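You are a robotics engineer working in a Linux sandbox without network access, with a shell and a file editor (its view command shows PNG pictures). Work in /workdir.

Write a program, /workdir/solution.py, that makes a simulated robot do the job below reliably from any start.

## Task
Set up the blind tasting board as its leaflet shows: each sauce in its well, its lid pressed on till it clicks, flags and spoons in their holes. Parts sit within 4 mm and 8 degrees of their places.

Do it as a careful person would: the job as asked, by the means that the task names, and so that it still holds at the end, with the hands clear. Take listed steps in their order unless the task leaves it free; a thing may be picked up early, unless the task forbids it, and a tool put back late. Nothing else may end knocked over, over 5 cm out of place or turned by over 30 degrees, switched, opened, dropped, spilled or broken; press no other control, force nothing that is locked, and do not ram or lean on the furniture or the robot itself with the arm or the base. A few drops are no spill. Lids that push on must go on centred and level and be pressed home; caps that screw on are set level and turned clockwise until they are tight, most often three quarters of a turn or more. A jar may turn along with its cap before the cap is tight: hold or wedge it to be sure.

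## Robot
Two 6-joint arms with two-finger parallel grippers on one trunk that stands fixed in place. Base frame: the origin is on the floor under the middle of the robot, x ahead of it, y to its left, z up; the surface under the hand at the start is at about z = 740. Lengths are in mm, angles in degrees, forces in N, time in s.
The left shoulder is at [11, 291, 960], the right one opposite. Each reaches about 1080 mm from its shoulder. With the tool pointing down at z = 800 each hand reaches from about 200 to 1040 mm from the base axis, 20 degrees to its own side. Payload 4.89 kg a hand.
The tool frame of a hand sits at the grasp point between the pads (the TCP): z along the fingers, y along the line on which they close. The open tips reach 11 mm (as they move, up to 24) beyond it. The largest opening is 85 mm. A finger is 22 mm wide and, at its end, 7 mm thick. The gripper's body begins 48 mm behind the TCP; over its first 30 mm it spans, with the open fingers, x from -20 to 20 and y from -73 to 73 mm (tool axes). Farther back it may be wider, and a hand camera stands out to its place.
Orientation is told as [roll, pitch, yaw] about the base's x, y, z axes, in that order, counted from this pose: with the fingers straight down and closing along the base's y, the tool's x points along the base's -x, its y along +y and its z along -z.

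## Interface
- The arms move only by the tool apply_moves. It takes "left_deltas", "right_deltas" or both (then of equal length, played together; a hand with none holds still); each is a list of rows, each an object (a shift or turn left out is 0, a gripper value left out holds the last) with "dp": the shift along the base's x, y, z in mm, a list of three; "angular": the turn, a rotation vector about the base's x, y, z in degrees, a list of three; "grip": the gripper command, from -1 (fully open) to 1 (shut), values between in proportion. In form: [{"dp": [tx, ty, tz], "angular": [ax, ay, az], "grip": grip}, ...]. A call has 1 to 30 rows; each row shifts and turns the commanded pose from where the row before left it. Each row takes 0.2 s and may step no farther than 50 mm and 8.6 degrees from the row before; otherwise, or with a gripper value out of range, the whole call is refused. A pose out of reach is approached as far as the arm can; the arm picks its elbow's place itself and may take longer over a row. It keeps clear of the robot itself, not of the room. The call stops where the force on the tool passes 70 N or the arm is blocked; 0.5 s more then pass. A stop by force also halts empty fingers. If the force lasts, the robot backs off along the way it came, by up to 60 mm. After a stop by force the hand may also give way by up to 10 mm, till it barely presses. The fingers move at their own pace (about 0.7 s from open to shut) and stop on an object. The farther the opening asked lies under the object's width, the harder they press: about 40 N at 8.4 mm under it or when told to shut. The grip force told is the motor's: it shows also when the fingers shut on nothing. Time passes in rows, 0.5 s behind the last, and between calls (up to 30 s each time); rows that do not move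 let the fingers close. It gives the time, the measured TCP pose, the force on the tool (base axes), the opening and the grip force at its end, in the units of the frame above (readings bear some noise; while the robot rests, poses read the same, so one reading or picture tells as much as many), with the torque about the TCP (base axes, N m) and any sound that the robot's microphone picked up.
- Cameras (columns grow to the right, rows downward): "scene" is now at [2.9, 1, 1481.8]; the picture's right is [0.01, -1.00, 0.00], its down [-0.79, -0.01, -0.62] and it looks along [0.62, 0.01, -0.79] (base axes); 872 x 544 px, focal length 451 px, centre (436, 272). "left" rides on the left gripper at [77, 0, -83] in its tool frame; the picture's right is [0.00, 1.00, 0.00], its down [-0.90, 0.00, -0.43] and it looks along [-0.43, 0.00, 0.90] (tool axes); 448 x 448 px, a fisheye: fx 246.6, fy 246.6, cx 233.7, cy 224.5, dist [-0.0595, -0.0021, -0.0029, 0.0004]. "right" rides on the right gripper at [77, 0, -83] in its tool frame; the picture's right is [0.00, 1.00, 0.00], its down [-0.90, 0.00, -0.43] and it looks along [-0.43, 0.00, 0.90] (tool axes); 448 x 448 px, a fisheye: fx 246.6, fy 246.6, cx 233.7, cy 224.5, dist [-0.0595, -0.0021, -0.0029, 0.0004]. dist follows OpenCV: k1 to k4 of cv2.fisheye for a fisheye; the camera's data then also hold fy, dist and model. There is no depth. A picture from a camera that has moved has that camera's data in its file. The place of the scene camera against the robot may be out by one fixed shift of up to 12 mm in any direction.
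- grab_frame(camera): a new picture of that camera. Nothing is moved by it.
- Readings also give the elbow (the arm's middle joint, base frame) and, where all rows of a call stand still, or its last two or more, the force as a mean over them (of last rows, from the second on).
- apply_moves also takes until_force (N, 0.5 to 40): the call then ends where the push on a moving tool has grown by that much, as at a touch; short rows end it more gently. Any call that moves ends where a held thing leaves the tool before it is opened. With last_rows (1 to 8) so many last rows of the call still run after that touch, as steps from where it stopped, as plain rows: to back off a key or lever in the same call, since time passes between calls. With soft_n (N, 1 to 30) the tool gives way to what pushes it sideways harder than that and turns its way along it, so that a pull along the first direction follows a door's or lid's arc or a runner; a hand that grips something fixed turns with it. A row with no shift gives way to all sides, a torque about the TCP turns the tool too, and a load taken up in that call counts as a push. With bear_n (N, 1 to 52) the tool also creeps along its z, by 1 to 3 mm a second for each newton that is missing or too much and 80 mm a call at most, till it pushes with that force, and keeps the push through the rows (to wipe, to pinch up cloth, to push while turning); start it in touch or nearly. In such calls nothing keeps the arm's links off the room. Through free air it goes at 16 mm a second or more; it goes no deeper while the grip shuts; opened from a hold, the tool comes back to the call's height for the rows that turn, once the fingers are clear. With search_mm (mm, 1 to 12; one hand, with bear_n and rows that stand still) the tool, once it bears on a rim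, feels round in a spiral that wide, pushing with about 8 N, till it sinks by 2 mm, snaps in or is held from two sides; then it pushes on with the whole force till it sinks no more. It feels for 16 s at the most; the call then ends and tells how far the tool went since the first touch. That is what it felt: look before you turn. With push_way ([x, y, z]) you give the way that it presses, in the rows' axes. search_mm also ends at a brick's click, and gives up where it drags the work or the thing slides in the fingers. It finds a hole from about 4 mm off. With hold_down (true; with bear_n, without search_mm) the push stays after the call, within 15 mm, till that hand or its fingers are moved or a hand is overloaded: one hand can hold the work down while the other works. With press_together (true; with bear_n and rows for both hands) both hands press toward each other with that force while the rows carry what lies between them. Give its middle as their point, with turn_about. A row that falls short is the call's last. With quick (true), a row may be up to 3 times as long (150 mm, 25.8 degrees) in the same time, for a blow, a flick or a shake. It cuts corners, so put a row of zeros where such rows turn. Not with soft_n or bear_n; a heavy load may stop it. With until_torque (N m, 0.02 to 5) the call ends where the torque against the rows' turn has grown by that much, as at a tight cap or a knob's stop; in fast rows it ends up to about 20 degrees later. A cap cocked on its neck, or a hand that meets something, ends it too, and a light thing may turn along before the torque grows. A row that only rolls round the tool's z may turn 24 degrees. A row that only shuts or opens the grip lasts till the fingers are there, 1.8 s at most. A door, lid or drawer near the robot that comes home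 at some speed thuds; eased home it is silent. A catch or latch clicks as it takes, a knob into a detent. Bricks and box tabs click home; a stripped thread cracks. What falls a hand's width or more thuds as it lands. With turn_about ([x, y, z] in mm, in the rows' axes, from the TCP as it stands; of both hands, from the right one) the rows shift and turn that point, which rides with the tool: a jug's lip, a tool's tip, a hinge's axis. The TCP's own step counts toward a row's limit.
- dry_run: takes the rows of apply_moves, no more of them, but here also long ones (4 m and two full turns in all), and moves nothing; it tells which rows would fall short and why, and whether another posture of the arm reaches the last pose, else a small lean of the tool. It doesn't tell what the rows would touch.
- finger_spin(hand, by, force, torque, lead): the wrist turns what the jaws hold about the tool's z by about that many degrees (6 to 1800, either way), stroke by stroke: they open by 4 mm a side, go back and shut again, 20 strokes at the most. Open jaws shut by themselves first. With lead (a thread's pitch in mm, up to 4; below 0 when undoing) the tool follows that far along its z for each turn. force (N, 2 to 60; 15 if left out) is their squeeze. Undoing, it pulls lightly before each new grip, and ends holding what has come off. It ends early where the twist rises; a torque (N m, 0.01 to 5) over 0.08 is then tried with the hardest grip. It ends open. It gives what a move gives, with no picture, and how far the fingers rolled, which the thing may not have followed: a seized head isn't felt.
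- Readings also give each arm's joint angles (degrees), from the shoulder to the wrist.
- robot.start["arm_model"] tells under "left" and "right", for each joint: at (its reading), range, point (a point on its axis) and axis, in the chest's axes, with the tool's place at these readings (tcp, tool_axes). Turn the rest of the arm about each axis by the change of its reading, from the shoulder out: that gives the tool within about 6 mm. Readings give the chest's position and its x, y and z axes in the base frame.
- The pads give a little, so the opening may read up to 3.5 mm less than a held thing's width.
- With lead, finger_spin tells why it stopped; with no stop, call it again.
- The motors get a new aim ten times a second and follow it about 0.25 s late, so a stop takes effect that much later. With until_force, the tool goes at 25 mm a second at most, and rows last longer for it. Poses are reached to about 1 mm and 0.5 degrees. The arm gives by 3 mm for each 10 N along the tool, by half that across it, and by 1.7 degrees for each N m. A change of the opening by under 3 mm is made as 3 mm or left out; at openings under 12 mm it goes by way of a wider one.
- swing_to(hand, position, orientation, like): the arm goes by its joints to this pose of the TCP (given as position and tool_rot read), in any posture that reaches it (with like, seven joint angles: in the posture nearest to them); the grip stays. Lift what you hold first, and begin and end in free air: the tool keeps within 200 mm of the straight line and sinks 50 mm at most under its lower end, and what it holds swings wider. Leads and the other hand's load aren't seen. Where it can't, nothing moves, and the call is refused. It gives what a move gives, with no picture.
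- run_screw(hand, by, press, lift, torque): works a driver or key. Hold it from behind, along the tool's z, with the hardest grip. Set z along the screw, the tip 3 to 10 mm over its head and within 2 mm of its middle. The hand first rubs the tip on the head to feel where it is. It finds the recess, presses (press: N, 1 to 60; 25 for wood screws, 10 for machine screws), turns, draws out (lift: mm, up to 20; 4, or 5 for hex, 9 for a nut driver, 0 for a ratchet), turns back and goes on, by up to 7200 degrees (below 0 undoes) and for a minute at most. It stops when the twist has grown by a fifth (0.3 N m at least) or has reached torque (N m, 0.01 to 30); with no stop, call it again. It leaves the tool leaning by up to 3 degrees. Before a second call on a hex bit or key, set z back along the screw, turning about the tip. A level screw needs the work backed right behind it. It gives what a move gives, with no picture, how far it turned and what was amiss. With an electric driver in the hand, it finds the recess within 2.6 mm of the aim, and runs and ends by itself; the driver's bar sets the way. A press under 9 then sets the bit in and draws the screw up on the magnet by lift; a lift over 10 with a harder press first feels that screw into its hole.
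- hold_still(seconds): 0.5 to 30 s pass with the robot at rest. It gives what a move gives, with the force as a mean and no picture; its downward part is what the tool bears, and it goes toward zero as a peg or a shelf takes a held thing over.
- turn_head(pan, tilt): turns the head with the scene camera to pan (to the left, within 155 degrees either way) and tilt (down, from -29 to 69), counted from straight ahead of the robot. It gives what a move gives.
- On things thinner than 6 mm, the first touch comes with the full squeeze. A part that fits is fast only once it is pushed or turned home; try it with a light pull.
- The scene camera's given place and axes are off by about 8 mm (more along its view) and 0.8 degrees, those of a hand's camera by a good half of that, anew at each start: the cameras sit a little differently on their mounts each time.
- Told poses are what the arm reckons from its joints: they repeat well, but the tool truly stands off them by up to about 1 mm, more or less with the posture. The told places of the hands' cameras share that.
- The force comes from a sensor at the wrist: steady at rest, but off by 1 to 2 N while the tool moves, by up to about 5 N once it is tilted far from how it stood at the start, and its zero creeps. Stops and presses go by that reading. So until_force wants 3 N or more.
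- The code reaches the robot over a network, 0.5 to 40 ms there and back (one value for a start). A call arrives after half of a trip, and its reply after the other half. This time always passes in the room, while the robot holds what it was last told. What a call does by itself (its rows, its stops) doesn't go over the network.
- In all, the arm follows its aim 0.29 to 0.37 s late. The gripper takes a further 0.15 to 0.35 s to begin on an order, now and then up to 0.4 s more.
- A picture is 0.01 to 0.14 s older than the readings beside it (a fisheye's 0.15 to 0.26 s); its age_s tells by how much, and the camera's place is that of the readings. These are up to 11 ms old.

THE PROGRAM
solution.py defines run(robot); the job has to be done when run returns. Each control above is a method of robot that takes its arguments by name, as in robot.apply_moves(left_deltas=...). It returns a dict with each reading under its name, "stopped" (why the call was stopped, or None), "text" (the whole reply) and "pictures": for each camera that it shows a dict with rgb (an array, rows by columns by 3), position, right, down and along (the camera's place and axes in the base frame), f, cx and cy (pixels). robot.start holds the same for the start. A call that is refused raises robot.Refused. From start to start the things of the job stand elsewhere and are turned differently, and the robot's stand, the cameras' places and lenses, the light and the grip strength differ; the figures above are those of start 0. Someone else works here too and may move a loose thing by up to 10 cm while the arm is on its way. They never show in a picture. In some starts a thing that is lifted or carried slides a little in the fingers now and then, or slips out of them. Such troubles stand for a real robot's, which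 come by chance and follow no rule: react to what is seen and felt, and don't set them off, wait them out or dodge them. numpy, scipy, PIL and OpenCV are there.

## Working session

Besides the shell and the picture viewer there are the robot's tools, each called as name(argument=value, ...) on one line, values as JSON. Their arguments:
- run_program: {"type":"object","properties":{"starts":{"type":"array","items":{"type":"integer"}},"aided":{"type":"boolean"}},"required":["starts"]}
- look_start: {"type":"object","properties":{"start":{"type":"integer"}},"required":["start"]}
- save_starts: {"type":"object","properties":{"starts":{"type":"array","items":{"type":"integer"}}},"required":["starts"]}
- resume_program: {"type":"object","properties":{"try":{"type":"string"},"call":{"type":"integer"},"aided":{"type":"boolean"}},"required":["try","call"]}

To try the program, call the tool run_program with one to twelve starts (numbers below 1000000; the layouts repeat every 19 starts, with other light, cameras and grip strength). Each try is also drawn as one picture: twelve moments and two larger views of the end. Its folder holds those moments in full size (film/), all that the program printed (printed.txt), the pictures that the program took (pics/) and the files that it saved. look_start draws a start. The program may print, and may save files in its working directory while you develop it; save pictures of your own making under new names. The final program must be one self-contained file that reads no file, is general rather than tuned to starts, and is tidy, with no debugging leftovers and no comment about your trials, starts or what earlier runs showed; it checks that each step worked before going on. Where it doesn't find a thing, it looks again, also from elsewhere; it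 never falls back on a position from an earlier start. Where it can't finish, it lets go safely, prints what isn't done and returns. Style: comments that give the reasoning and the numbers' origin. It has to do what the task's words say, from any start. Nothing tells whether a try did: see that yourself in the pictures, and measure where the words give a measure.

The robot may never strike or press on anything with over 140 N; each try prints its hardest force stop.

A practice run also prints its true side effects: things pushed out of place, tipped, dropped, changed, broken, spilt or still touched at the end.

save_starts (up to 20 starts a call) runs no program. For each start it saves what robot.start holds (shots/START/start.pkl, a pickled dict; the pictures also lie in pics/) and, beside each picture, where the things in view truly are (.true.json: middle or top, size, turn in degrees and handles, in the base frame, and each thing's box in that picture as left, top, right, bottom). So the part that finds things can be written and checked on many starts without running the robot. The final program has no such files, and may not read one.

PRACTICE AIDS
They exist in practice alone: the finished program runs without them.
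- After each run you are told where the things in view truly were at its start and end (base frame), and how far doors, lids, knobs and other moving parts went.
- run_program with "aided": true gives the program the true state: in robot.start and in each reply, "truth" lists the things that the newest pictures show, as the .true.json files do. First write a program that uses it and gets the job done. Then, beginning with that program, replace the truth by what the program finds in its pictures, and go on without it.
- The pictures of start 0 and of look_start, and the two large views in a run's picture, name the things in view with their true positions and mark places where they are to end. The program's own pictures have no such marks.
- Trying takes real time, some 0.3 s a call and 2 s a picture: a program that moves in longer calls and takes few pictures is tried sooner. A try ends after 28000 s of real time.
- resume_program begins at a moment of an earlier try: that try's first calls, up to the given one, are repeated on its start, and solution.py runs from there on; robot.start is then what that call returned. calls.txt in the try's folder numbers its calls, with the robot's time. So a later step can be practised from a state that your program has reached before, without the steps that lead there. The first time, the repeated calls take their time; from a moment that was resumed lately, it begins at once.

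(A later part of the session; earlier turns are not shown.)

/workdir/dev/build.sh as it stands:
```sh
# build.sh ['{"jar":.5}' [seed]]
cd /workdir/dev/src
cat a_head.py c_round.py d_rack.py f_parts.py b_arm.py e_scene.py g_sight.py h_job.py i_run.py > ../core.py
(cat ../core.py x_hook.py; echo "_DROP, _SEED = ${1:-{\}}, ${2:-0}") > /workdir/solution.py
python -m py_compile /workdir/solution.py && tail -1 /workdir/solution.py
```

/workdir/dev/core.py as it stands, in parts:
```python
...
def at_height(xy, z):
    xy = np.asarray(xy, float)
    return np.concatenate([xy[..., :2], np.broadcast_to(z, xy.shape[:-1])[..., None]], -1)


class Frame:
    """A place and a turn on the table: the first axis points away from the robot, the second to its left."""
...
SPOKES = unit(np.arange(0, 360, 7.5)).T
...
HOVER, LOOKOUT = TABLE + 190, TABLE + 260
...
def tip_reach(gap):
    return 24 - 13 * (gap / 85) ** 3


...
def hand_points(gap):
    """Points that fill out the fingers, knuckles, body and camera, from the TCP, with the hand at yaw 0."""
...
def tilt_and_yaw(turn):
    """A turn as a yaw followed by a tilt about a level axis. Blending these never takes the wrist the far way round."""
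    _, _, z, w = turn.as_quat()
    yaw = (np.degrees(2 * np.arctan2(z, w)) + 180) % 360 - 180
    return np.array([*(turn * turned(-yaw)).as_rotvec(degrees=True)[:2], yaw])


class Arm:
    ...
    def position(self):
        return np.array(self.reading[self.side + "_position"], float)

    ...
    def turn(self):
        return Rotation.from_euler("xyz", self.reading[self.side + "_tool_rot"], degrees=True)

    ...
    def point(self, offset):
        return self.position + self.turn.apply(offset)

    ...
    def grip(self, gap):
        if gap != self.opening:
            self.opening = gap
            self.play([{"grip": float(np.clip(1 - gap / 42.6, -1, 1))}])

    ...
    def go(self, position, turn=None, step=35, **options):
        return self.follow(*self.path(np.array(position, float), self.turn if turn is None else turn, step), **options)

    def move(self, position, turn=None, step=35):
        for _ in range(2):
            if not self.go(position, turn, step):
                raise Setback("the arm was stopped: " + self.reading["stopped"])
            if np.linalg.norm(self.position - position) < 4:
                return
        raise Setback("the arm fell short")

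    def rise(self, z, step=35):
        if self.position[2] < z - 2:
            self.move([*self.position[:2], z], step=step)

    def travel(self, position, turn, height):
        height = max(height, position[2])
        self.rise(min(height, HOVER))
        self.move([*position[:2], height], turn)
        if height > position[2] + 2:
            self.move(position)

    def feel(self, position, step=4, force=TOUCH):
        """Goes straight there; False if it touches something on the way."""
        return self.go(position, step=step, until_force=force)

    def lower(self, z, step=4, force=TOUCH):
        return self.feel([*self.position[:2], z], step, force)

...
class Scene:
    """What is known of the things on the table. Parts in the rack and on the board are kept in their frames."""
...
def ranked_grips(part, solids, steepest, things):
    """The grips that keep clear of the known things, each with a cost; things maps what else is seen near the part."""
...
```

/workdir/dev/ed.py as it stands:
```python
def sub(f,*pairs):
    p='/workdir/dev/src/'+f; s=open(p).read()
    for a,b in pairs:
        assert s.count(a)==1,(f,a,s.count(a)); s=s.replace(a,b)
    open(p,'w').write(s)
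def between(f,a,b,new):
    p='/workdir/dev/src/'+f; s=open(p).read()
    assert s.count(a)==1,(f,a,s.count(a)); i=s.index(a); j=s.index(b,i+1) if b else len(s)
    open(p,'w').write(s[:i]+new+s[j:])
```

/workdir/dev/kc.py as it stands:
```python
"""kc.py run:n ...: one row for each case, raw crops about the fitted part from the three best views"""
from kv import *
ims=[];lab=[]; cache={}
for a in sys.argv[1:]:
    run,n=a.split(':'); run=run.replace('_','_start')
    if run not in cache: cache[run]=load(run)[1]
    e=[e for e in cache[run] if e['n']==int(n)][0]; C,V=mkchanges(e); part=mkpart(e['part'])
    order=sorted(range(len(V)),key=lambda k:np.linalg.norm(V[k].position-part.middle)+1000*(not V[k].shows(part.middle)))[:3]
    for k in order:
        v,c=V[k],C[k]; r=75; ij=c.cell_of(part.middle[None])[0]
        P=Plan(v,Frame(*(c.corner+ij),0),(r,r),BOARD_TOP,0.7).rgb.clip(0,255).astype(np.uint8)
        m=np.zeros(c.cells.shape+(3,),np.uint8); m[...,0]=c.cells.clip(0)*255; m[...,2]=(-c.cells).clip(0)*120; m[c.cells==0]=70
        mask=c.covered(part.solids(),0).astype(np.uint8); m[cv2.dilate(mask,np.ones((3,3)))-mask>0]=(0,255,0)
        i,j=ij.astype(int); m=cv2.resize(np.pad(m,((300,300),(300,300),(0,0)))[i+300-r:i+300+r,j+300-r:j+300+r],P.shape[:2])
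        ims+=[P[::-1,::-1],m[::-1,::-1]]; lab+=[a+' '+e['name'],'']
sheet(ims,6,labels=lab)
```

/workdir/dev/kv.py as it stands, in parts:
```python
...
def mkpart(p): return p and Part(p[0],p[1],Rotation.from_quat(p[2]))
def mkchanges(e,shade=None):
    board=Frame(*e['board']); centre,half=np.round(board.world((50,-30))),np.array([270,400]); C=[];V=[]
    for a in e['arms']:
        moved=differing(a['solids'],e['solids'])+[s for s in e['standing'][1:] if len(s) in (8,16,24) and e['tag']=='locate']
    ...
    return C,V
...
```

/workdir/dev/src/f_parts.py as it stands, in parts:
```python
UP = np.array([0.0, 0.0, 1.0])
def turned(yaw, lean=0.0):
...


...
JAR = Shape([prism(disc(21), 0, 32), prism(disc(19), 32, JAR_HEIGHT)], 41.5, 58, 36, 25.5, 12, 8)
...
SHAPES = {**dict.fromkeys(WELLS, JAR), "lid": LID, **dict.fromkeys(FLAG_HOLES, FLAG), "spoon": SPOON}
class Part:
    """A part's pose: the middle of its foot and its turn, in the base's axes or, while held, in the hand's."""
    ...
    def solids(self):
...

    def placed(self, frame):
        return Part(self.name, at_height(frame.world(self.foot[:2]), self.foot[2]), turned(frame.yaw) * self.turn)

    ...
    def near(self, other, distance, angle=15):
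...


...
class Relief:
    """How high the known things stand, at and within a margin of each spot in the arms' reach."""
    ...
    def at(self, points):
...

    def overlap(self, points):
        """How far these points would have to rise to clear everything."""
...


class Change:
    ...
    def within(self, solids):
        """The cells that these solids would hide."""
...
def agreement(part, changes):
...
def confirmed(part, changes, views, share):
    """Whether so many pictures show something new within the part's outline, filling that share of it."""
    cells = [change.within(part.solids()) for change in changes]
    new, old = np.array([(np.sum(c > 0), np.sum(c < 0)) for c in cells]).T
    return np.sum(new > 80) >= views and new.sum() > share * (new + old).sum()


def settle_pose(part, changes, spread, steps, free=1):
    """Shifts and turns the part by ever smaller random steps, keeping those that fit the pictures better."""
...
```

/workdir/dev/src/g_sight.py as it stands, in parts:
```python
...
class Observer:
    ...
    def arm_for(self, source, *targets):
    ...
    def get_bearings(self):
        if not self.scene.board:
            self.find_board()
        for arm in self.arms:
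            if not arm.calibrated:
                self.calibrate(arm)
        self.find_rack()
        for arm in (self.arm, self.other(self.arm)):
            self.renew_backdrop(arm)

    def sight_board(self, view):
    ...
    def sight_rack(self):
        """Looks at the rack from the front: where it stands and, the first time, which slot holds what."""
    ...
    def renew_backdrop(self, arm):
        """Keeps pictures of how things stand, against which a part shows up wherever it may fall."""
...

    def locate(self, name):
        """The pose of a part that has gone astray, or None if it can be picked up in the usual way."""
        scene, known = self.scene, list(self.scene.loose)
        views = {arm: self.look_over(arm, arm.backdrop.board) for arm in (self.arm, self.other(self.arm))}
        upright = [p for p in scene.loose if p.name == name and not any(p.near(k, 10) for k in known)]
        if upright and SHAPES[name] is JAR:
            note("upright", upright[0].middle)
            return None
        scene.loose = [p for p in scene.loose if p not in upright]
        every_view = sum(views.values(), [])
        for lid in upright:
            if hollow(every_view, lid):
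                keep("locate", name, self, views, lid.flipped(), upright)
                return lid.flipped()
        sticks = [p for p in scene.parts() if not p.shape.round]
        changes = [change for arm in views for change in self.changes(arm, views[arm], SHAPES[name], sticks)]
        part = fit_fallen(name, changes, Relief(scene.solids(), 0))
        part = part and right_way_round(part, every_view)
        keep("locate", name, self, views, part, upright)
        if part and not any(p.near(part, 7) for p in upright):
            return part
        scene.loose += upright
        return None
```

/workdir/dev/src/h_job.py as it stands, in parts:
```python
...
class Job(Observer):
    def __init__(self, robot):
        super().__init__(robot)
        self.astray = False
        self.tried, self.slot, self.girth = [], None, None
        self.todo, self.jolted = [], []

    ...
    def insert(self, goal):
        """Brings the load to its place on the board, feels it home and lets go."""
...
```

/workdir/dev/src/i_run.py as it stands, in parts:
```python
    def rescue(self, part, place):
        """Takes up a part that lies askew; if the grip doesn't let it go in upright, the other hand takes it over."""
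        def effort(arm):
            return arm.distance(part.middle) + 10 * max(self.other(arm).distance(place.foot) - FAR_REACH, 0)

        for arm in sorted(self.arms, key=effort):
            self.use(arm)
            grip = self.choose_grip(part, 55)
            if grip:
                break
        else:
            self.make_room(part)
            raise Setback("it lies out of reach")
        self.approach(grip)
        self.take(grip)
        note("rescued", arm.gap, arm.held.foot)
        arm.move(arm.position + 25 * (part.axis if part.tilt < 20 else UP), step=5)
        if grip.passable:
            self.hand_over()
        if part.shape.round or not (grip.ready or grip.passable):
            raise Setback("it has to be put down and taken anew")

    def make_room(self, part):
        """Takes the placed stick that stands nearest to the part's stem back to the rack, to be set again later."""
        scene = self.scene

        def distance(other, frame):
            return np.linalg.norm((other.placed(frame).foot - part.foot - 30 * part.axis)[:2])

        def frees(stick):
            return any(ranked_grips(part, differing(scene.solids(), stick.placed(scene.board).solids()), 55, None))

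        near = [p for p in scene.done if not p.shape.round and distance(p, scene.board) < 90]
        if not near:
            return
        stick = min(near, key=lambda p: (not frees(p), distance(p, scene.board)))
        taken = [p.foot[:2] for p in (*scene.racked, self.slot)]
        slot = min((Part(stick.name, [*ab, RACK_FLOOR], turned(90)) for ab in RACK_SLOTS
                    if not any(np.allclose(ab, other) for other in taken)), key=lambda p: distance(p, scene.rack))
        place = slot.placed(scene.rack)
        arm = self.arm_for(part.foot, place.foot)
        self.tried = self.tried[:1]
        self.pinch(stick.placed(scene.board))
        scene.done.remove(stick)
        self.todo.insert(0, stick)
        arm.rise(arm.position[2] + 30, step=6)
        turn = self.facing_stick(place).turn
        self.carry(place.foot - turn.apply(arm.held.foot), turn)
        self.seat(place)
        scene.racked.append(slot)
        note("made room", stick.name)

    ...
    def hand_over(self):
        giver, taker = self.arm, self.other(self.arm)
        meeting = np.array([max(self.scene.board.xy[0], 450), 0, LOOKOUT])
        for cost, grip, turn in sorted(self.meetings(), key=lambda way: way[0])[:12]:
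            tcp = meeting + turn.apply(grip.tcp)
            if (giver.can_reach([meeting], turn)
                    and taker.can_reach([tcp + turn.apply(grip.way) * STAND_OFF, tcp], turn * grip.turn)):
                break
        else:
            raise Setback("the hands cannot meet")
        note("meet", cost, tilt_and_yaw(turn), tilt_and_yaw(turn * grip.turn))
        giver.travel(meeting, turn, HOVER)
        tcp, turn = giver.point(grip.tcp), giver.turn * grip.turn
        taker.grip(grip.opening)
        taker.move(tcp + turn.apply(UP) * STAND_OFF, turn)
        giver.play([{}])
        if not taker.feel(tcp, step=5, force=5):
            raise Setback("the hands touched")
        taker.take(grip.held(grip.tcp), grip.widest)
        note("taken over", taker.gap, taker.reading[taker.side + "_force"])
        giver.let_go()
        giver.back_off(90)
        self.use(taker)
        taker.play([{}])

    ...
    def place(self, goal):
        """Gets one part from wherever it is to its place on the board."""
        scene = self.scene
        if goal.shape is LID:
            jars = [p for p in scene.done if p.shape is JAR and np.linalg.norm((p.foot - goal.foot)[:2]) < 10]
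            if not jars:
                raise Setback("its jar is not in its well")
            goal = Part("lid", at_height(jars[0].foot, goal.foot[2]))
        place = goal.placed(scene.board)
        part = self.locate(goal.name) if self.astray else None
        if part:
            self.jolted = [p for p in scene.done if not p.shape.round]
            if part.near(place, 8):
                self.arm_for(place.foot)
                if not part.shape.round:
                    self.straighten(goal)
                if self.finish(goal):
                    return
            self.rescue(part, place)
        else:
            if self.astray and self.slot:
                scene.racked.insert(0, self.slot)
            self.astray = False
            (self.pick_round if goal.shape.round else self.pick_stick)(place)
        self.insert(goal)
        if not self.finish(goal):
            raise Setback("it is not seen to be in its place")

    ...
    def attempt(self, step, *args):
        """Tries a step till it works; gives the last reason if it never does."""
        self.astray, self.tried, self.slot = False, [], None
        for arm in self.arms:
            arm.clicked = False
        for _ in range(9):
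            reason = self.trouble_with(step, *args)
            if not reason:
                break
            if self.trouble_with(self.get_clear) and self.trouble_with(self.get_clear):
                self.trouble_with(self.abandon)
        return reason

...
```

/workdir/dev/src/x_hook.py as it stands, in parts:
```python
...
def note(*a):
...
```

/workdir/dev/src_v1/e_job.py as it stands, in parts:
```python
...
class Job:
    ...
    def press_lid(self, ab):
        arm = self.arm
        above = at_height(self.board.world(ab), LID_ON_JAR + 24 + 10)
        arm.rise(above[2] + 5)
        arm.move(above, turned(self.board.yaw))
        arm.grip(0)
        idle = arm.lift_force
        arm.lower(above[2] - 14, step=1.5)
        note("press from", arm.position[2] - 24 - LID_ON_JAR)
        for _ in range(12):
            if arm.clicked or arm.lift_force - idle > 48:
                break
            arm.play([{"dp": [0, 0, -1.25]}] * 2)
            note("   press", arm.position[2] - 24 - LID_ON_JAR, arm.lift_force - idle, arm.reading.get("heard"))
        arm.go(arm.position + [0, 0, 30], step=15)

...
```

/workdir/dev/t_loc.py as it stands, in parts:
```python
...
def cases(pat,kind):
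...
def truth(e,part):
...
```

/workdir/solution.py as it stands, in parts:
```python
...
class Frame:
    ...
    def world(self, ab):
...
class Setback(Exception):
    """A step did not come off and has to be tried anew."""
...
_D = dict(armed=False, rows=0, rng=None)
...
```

```bash
cd /workdir/runs; grep -A19 "===== the black flag" 021_start34/notes.txt | cut -c1-250; echo; grep -A22 "===== the black flag" 021_start31/notes.txt | cut -c1-250; cd ../dev; python kc.py 021_37:504 021_33:953 021_34:1179 021_32:804
```

```text
[1140] ===== the black flag
[1144] rack -25 [-0.33 -0.02] 0.1
[1152] picked black hole [0.22 0.05] [  0.38  -0.   -85.8 ] 4.8
[1153] HEARD thud
[1153] FORCED DROP black row 7 of 16 end [419.95  95.37 778.3 ]
[1155] SETBACK place black it slipped out of the fingers
[1179] locate black (array([498.75,  87.41, 766.97]), 'tilt', 93, 'axis', array([-0.99,  0.17, -0.05])) extra [] TRUTH [([498.0, 88.0, 769.0], 90, 81.0)]
[1181] grip left cost 28.17 ready False passable True [-0.   -0.   -9.55] [  1.    -0.   -11.95] 48
[1186] rescued 4.8 [  0.27  -0.   -11.31]
[1189] meet -14.0 [-46.31   0.    90.  ] [46.31  0.   11.76]
[1196] taken over 5.3 [2.5, -0.9, 0.0]
[1211] lowered -0.3 aim [0.1  0.03]
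[1224] stands black (array([419.75,  95.22, 788.  ]), 'tilt', 0, 'axis', array([0., 0., 1.])) extra True TRUTH [([419.0, 97.0, 788.0], 3, -90.0)]
[1224] ===== the purple flag
[1241] rack -25 [ 0.16 -0.19] -0.04
[1249] picked purple hole [-0.25  0.08] [ -0.79   0.   -85.8 ] 4.8
[1255] FORCED DROP purple row 0 of 3 end [419.9  186.82 868.5 ]
[1257] SETBACK place purple it slipped out of the fingers
[1283] locate purple (array([418.  , 189.12, 788.62]), 'tilt', 5, 'axis', array([-0.06,  0.06,  1.  ])) extra [] TRUTH [([418.0, 189.0, 788.0], 5, -90.0)]
[1289] straightened purple 4.8

[980] ===== the black flag
[984] rack -25 [ 0.12 -0.03] 0.02
[992] picked black hole [0.22 0.62] [  0.58   0.   -85.4 ] 4.8
[993] FORCED DROP black row 2 of 15 end [419.7   93.59 778.  ]
[995] SETBACK place black it slipped out of the fingers
[1019] locate black (array([545.96,  59.56, 742.31]), 'tilt', 89, 'axis', array([ 0.02, -1.  ,  0.01])) extra [] TRUTH [([546.0, 59.0, 743.0], 90, -179.0)]
[1035] lowered -0.9 aim [-0.16  0.35]
[1037] made room blue
[1037] SETBACK place black it lies out of reach
[1064] locate black (array([546.09,  59.45, 742.99]), 'tilt', 91, 'axis', array([ 0.02, -1.  , -0.01])) extra [] TRUTH [([546.0, 59.0, 743.0], 90, -179.0)]
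[1066] grip left cost 54.96 ready False passable True [ -0.     0.   -89.03] [-19.     0.   -11.82] 16
[1070] touch 9.2
[1072] rescued 4.8 [-19.25  -0.   -21.32]
[1075] meet -14.0 [-45.27  -0.   -90.  ] [45.27  0.   -3.69]
[1082] taken over 4.8 [-0.4, -3.2, -0.1]
[1097] lowered 1.0 aim [0.62 0.16]
[1111] stands black (array([419.78,  94.84, 788.  ]), 'tilt', 0, 'axis', array([0., 0., 1.])) extra True TRUTH [([418.0, 94.0, 788.0], 4, -90.0)]
[1111] ===== the blue flag
[1115] rack -25 [2.98 0.44] -1.02
[1123] picked blue hole [0.43 0.4 ] [  0.59   0.   -84.2 ] 4.8
[1131] lowered 18.8 aim [-0.39  0.23]
[1132] STOP stopped in row 3 (right hand): it sank and bears again, or is held from two sides; the commanded pose is now the measured one
[1132] searched [ -0.9  -5.  -19.3] [1.9, -0.3, 0.9]
```

View /workdir/dev/m1.png

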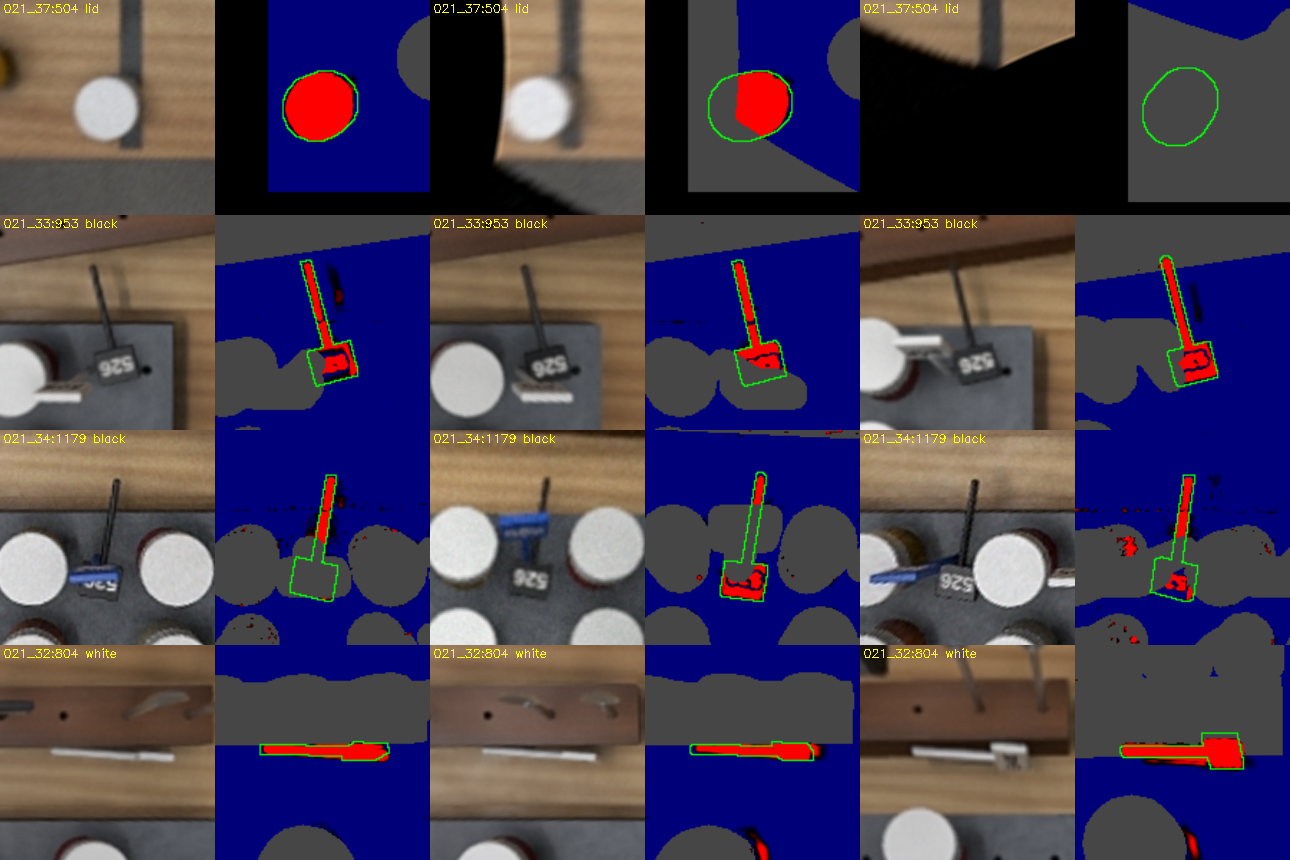

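```bash
cd /workdir/dev; cat > t_conf.py <<'E'
from t_loc import *
np.set_printoptions(precision=1,suppress=True,linewidth=200)
rows=[];last=None
for pat in ('016*','018*','021*'):
  for run,e in cases(pat,'stick'):
    p=mkpart(e['part'])
    if not p: continue
    T=truth(e,p); err=np.linalg.norm(T[0]-p.middle) if T else -1
    if last is not None and last[0]==run and np.linalg.norm(last[1]-p.middle)<6: continue
    last=run,p.middle
    C,V=mkchanges(e); cells=[c.within(p.solids()) for c in C]
    new,old,zero=np.array([(np.sum(c>0),np.sum(c<0),np.sum(c==0)) for c in cells]).T
    rows.append((round(agreement(p,C)),run[:3]+run[9:],e['n'],e['name'],round(err),int(np.sum(new>80)),int(new.sum()),int(old.sum()),int(zero.sum())))
for r in sorted(rows)[:14]: print(r)
print(len(rows),sorted(rows)[len(rows)//2])
E
python t_conf.py; python kc.py 021_30:899 021_35:940 021_35:1087
```

```text
(0, '01616', 1209, 'pink', 48, 0, 0, 0, 6138)
(207, '02130', 899, 'black', 134, 2, 273, 14, 3601)
(497, '01825', 1030, 'spoon', 1, 5, 1942, 1500, 2197)
(529, '01823', 1233, 'spoon', 1, 5, 1952, 1437, 1997)
(1970, '01824', 912, 'purple', 0, 4, 2296, 238, 2221)
(2006, '02136', 1016, 'white', 1, 6, 2849, 999, 820)
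(2152, '01826', 1020, 'purple', 2, 4, 2484, 180, 2075)
(2236, '02134', 1179, 'black', 2, 6, 2982, 678, 3241)
(2316, '01616', 1546, 'black', 2, 6, 3016, 647, 3191)
(2608, '01827', 948, 'black', 1, 6, 3221, 550, 823)
(2634, '02131', 921, 'pink', 1, 6, 2811, 167, 1933)
(2637, '02138', 868, 'pink', 1, 6, 2832, 175, 2074)
(2665, '02134', 967, 'white', 1, 6, 3509, 932, 582)
(2771, '01823', 1096, 'purple', 2, 6, 3104, 257, 1373)
49 (3379, '01827', 1026, 'purple', 17, 6, 3946, 508, 2339)
```

View /workdir/dev/m1.png

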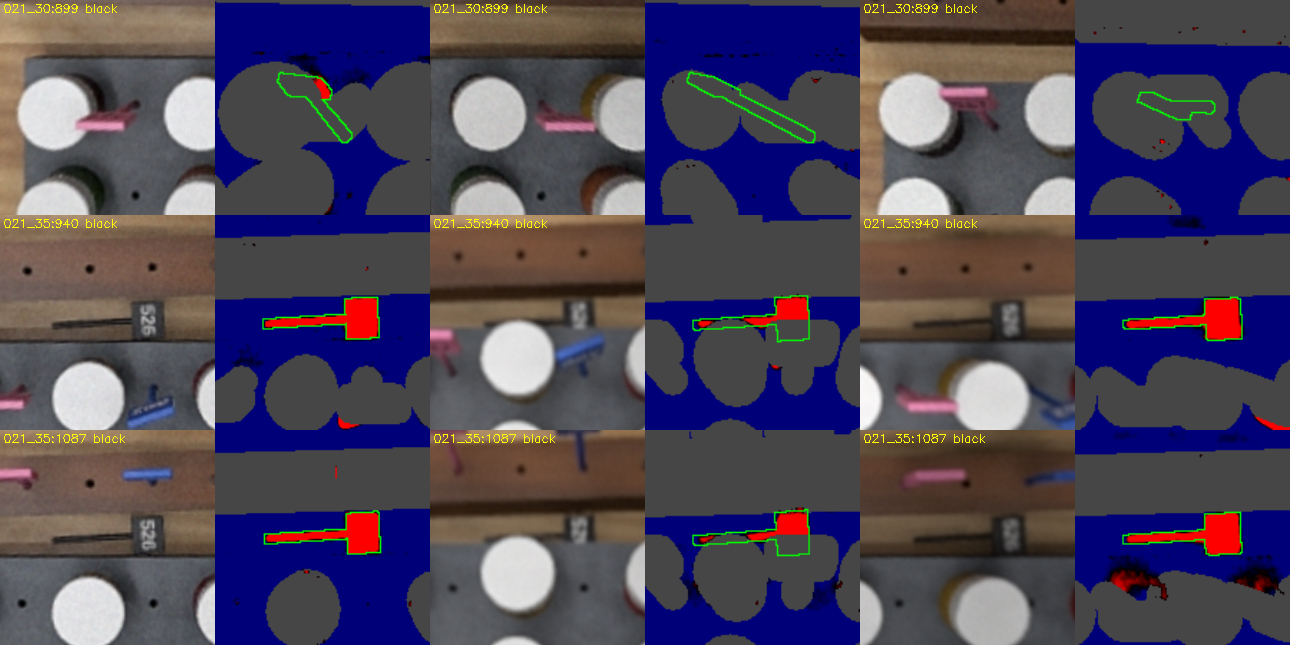

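```bash
cd /workdir/dev; cat > e2.py <<'E'
from ed import *
sub('f_parts.py',('return np.sum(new > 80) >= views and new.sum() > share * (new + old).sum()',
 'return np.sum(new > 80) >= views and new.sum() > max(300 * views, share * (new + old).sum())'),
('''    def placed(self, frame):''','''    def points(self):
        """Points that fill out the part."""
        random = np.random.default_rng(0)
        return np.vstack([random.dirichlet([1 / len(solid)] * len(solid), 150) @ solid for solid in self.solids()])

    def placed(self, frame):'''))
sub('g_sight.py',('def locate(self, name):','def locate(self, name, wary):'),
('''        upright = [p for p in scene.loose if p.name == name and not any(p.near(k, 10) for k in known)]
        if upright and SHAPES[name] is JAR:
''','''        upright = [p for p in scene.loose if p.name == name and (p.shape is JAR or not any(p.near(k, 10) for k in known))]
        if upright and SHAPES[name] is JAR and not wary:
'''),('p.near(part, 7) for p in upright','p.near(part, 7 if wary else 20) for p in upright'))
sub('h_job.py',('        self.astray = False\n        self.tried, self.slot, self.girth','        self.astray = self.wary = False\n        self.tried, self.slot, self.girth'),
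('''        self.renew_backdrop(arm)
        arm.grip(part.shape.opening)''','''        if not self.astray:
            self.renew_backdrop(arm)
        arm.grip(part.shape.opening)'''),
('''        self.renew_backdrop(arm)
        self.sight_rack()''','''        if not self.astray:
            self.renew_backdrop(arm)
        self.sight_rack()'''))
sub('i_run.py',('''            self.make_room(part)
            raise''','''            if not self.drag_clear(part):
                self.make_room(part)
            raise'''),
('''        arm.move(arm.position + 25 * (part.axis if part.tilt < 20 else UP), step=5)
''','''        self.draw_out()
        arm.move(arm.position + 25 * (part.axis if part.tilt < 20 else UP), step=5)
'''),
('''    def make_room(self, part):''','''    def draw_out(self):
        """Draws the load aside from under any flag's plate: lifted straight up, it would hook that flag out."""
        arm, solids = self.arm, self.scene.solids()
        load = arm.load.points() + UP * 5
        above = Relief([solid for solid in solids if solid[:, 2].min() > load[:, 2].max()], 8)
        beside = Relief([solid for solid in solids if solid[:, 2].min() <= load[:, 2].max()], 2)
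        points = np.vstack([load, arm.point(hand_points(arm.gap)) + UP * 5])

        def trouble(shift):
            sweep = points + np.linspace(0, shift, 6)[:, None]
            return np.sum(beside.at(sweep) > sweep[..., 2]) + np.linalg.norm(shift)

        shifts = [s for size in range(8, 50, 8) for s in at_height(size * SPOKES[::2], 0) if above.overlap(load + s) < 0]
        if shifts and above.overlap(load) > 0:
            note("drawn out", min(shifts, key=trouble))
            arm.move(arm.position + UP * 5)
            arm.feel(arm.position + min(shifts, key=trouble), force=8)

    def drag_clear(self, part):
        """Slides a part that no grip reaches, under the shut fingertips, to the nearest spot where one does."""
        board, solids, head = self.scene.board, self.scene.solids(), part.solids()[-1]
        relief = Relief(solids, 2)
        core = part.middle + 0.6 * (part.points() - part.middle) + UP * 3
        tcp = at_height(head.mean(0), head[:, 2].max() + tip_reach(0))
        turns = [turned(board.yaw, lean) for lean in (0, -15, 15)] + [turned(board.yaw + yaw) for yaw in (-90, 90)]
        for shift in (at_height(size * way, 0) for size in range(20, 230, 25) for way in SPOKES @ board.axes):
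            steps = np.linspace(0, shift, 25)[:, None]
            if relief.overlap(core + steps[2:]) > 0:
                continue
            clear = [t for t in turns if relief.overlap(tcp + t.apply(hand_points(0)) + steps) < 0]
            if clear and any(ranked_grips(Part(part.name, part.foot + shift, part.turn), solids, 20, None)):
                break
        else:
            return False
        tcp += tip_reach(0) * (clear[0].apply(UP) - UP)
        shift *= 1 + 10 / np.linalg.norm(shift)
        note("drag", shift, tilt_and_yaw(clear[0]))
        arm = self.arm_for(tcp, tcp + shift)
        arm.grip(0)
        arm.travel(tcp + UP * 15, clear[0], HOVER)
        arm.lower(tcp[2] - 8, step=2)
        note("   touched", arm.position[2] - tcp[2])
        arm.go(arm.position - UP)
        arm.feel(arm.position + shift, force=15)
        arm.rise(HOVER)
        return True

    def make_room(self, part):'''),
('for p in (*scene.racked, self.slot)]','for p in (*scene.racked, self.slot) if p]'),
('''        part = self.locate(goal.name) if self.astray else None
''','''        part = self.locate(goal.name, self.wary) if self.astray else None
        self.wary = self.astray and not part
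'''),
('''                scene.racked.insert(0, self.slot)
            self.astray = False
            (self.pick_round if goal.shape.round else self.pick_stick)(place)
''','''                scene.racked.insert(0, self.slot)
                self.slot = None
            (self.pick_round if goal.shape.round else self.pick_stick)(place)
            self.wary = False
'''),
('self.astray, self.tried, self.slot = False, [], None','self.astray, self.wary, self.tried, self.slot = False, False, [], None'),
('for _ in range(9):','for _ in range(12):'))
E
python e2.py && bash build.sh '{"jar":0.1,"lid":0.1,"stick":0.35}' 7
cat > t_drag.py <<'E'
from t_loc import *
import core,time
np.set_printoptions(precision=1,suppress=True,linewidth=200)
class Stop(Exception): pass
def nt(*a): print('   ',*a); raise Stop
core.note=nt
class A: 
    gap=4.8
for run,e in cases(sys.argv[1],'stick'):
    p=mkpart(e['part'])
    if not p or p.tilt<20 or (run[-2:] in('32','35') and e['n'] not in(804,940,1359)): continue
    j=Job.__new__(Job); j.scene=Scene(); j.scene.board=Frame(*e['board']); j.scene.solids=lambda:e['solids']
    G=sorted(ranked_grips(p,e['solids'],55,None),key=lambda c:c[0]); print(run,e['n'],p.name,p.middle,len(G)); t=time.time()
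    try:
        if not G: print('   drag',j.drag_clear(p))
        else:
            g=G[0][1]; a=j.arm=A(); a.load=p; a.point=lambda o:g.tcp+g.turn.apply(o); j.draw_out()
    except Stop: print('    %.1fs'%(time.time()-t))
E
python t_drag.py '021*'; python t_drag.py '018*'
python - <<'E'
from t_loc import *
m=[]
for d in sorted(glob.glob('keeps/021*')):
    for e in pickle.load(open(d,'rb')):
        if e['tag']=='stands':
            C,V=mkchanges(e); p=settle_pose(mkpart(e['part']),C,1.5,150); m.append((int(sum(np.sum(c.within(p.solids())>0) for c in C)),e['name']))
print(sorted(m)[:8])
E
```

```text
_DROP, _SEED = {"jar":0.1,"lid":0.1,"stick":0.35}, 7
021_start30 899 black [437.5 148.  793.8] 0
   drag False
021_start31 1019 black [546.   59.6 742.3] 0
    drag [  0.2 180.    0. ] [ 0.   0.  -0.1]
    2.8s
021_start31 1064 black [546.1  59.5 743. ] 16
021_start32 804 white [514.3  27.3 756.2] 0
    drag [-27.7  11.5   0. ] [0. 0. 0.]
    0.7s
021_start33 953 black [ 517.7 -109.9  766.7] 94
    drawn out [ -0. -16.   0.]
    0.0s
021_start34 1179 black [498.7  87.4 767. ] 48
    drawn out [40.  0.  0.]
    0.0s
021_start35 940 black [528.9 129.  742.8] 0
   drag False
021_start35 1359 spoon [507.1 -15.4 773.4] 17
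021_start36 800 pink [429.5 151.3 796.6] 65
021_start37 1184 spoon [ 453.7 -178.9  758.3] 134
018_start23 1297 spoon [ 427.2 -217.6  746.5] 269
018_start27 1026 purple [407.5 111.8 785.4] 19
018_start27 1060 purple [406.9 112.  785.8] 21
018_start27 1092 purple [407.  111.9 786.3] 24
018_start27 1126 purple [406.4 111.6 787.2] 39
018_start27 1160 purple [404.4 110.9 791.2] 105
018_start27 1195 purple [406.5 111.6 786.4] 30
018_start27 1227 purple [404.5 111.1 788.3] 63
018_start27 1262 purple [408.1 112.7 783.4] 7
018_start28 916 purple [378.6 225.2 770.2] 57
[(677, 'spoon'), (782, 'pink'), (795, 'pink'), (892, 'spoon'), (915, 'spoon'), (1024, 'spoon'), (1039, 'spoon'), (1056, 'blue')]
```

```bash
cd /workdir/dev; python - <<'E'
from t_loc import *
np.set_printoptions(precision=1,suppress=True,linewidth=200)
e=[e for r,e in cases('021_start35','stick') if e['n']==940][0]
part=mkpart(e['part']); board=Frame(*e['board']); solids=e['solids']; head=part.solids()[-1]
print(solids[0][:4,:2].tolist(),solids[1][:4,:2].tolist())
for mg in (2,0):
  relief=Relief(solids,mg); core=part.middle+0.6*(part.points()-part.middle)+UP*3
  tcp=at_height(head.mean(0),head[:,2].max()+24); print(tcp,part.foot)
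  turns=[turned(board.yaw,l) for l in (0,-15,15)]+[turned(board.yaw+y) for y in (-90,90)]
  for s in (-220,-170,-120,-70,70,120,170,220):
    sh=at_height(s*board.axes[1],0); steps=np.linspace(0,sh,25)[:,None]
    print(s,round(relief.overlap(core+steps[2:]),1),[round(relief.overlap(tcp+t.apply(hand_points(0))+steps),1) for t in turns],[len(list(ranked_grips(Part(part.name,part.foot+sh,part.turn),solids,st,None))) for st in (20,55)])
E
```

```text
[[377.82865587385936, -54.982016824332845], [378.118342743346, 265.51785225757123], [516.3182862912996, 265.3929389179049], [516.0285994218129, -55.10693016399915]] [[551.4456268972498, -10.920900741613593], [541.3820872224214, 332.93186596124883], [583.36411106405, 334.1605539448035], [593.4276507388784, -9.692212758058957]]
[530.7  98.  771. ] [526.4 170.9 742.2]
-220 -3.8 [np.float64(1.0), np.float64(17.2), np.float64(21.9), np.float64(35.0), np.float64(35.0)] [36, 36]
-170 -3.8 [np.float64(1.0), np.float64(17.2), np.float64(21.9), np.float64(35.0), np.float64(35.0)] [4, 4]
-120 -3.8 [np.float64(1.0), np.float64(17.2), np.float64(21.9), np.float64(35.0), np.float64(35.0)] [0, 0]
-70 -3.8 [np.float64(1.0), np.float64(17.2), np.float64(21.9), np.float64(35.0), np.float64(35.0)] [0, 0]
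70 -3.8 [np.float64(1.0), np.float64(17.2), np.float64(21.9), np.float64(13.0), np.float64(13.0)] [0, 0]
120 -3.8 [np.float64(11.0), np.float64(17.2), np.float64(21.9), np.float64(13.0), np.float64(13.0)] [0, 0]
170 -3.8 [np.float64(17.0), np.float64(17.2), np.float64(21.9), np.float64(40.0), np.float64(40.0)] [0, 0]
220 -3.8 [np.float64(17.0), np.float64(17.2), np.float64(21.9), np.float64(40.0), np.float64(40.0)] [44, 44]
[530.7  98.  771. ] [526.4 170.9 742.2]
-220 -3.8 [np.float64(1.0), np.float64(13.3), np.float64(15.3), np.float64(11.5), np.float64(11.5)] [36, 36]
-170 -3.8 [np.float64(1.0), np.float64(13.3), np.float64(15.3), np.float64(11.5), np.float64(11.5)] [4, 4]
-120 -3.8 [np.float64(1.0), np.float64(13.3), np.float64(15.3), np.float64(11.5), np.float64(11.5)] [0, 0]
-70 -3.8 [np.float64(1.0), np.float64(13.3), np.float64(15.3), np.float64(11.5), np.float64(11.5)] [0, 0]
70 -3.8 [np.float64(-7.0), np.float64(17.2), np.float64(15.3), np.float64(11.5), np.float64(11.5)] [0, 0]
120 -3.8 [np.float64(-7.0), np.float64(17.2), np.float64(17.7), np.float64(11.5), np.float64(11.5)] [0, 0]
170 -3.8 [np.float64(-7.0), np.float64(17.2), np.float64(17.7), np.float64(40.0), np.float64(40.0)] [0, 0]
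220 -3.8 [np.float64(17.0), np.float64(17.2), np.float64(17.7), np.float64(40.0), np.float64(40.0)] [44, 44]
```

```bash
cd /workdir/dev; cat > e3.py <<'E'
from ed import *
sub('i_run.py',('''        tcp = at_height(head.mean(0), head[:, 2].max() + tip_reach(0))
        turns = [turned(board.yaw, lean) for lean in (0, -15, 15)] + [turned(board.yaw + yaw) for yaw in (-90, 90)]
''','''        tip, hand = at_height(head.mean(0), head[:, 2].max()), hand_points(0) + UP * tip_reach(0)
        turns = [turned(board.yaw + yaw, lean) for lean in (0, -5, 5, -15, 15) for yaw in (0, -90, 90)]
'''),
('''            clear = [t for t in turns if relief.overlap(tcp + t.apply(hand_points(0)) + steps) < 0]
            if clear and any(''','''            turn = next((turn for turn in turns if relief.overlap(tip + turn.apply(hand) + steps) < 0), None)
            if turn is not None and any('''),
('''        tcp += tip_reach(0) * (clear[0].apply(UP) - UP)
''','''        tcp = tip + turn.apply(UP) * tip_reach(0)
'''),('tilt_and_yaw(clear[0])','tilt_and_yaw(turn)'),('UP * 15, clear[0], HOVER','UP * 15, turn, HOVER'))
E
python e3.py && bash build.sh '{"jar":0.1,"lid":0.1,"stick":0.35}' 7; python t_drag.py '021_start3[125]'
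cd ..; cat >> solution.py <<'E'
_pick = Job.pick_stick
def _pick2(self, place):
    if place.name == 'black' and not _D.get('room') and _D['rng'].random() < 0.4 and not _D['armed']:
        _D['room'] = True
        note('TEST make_room')
        self.make_room(Part('black', at_height(self.scene.board.world((0, -90)), 800), turned(0, 90)))
        raise Setback('test')
    _pick(self, place)
Job.pick_stick = _pick2
E
python -m py_compile solution.py
```

```text
_DROP, _SEED = {"jar":0.1,"lid":0.1,"stick":0.35}, 7
021_start31 1019 black [546.   59.6 742.3] 0
    drag [ -20.4 -153.7    0. ] [-0.  -5.  -0.1]
    3.5s
021_start31 1064 black [546.1  59.5 743. ] 16
021_start32 804 white [514.3  27.3 756.2] 0
    drag [-27.7  11.5   0. ] [0. 0. 0.]
    0.7s
021_start35 940 black [528.9 129.  742.8] 0
    drag [  -0.2 -180.     0. ] [ 0.   5.  -0.1]
    1.0s
021_start35 1359 spoon [507.1 -15.4 773.4] 17
```

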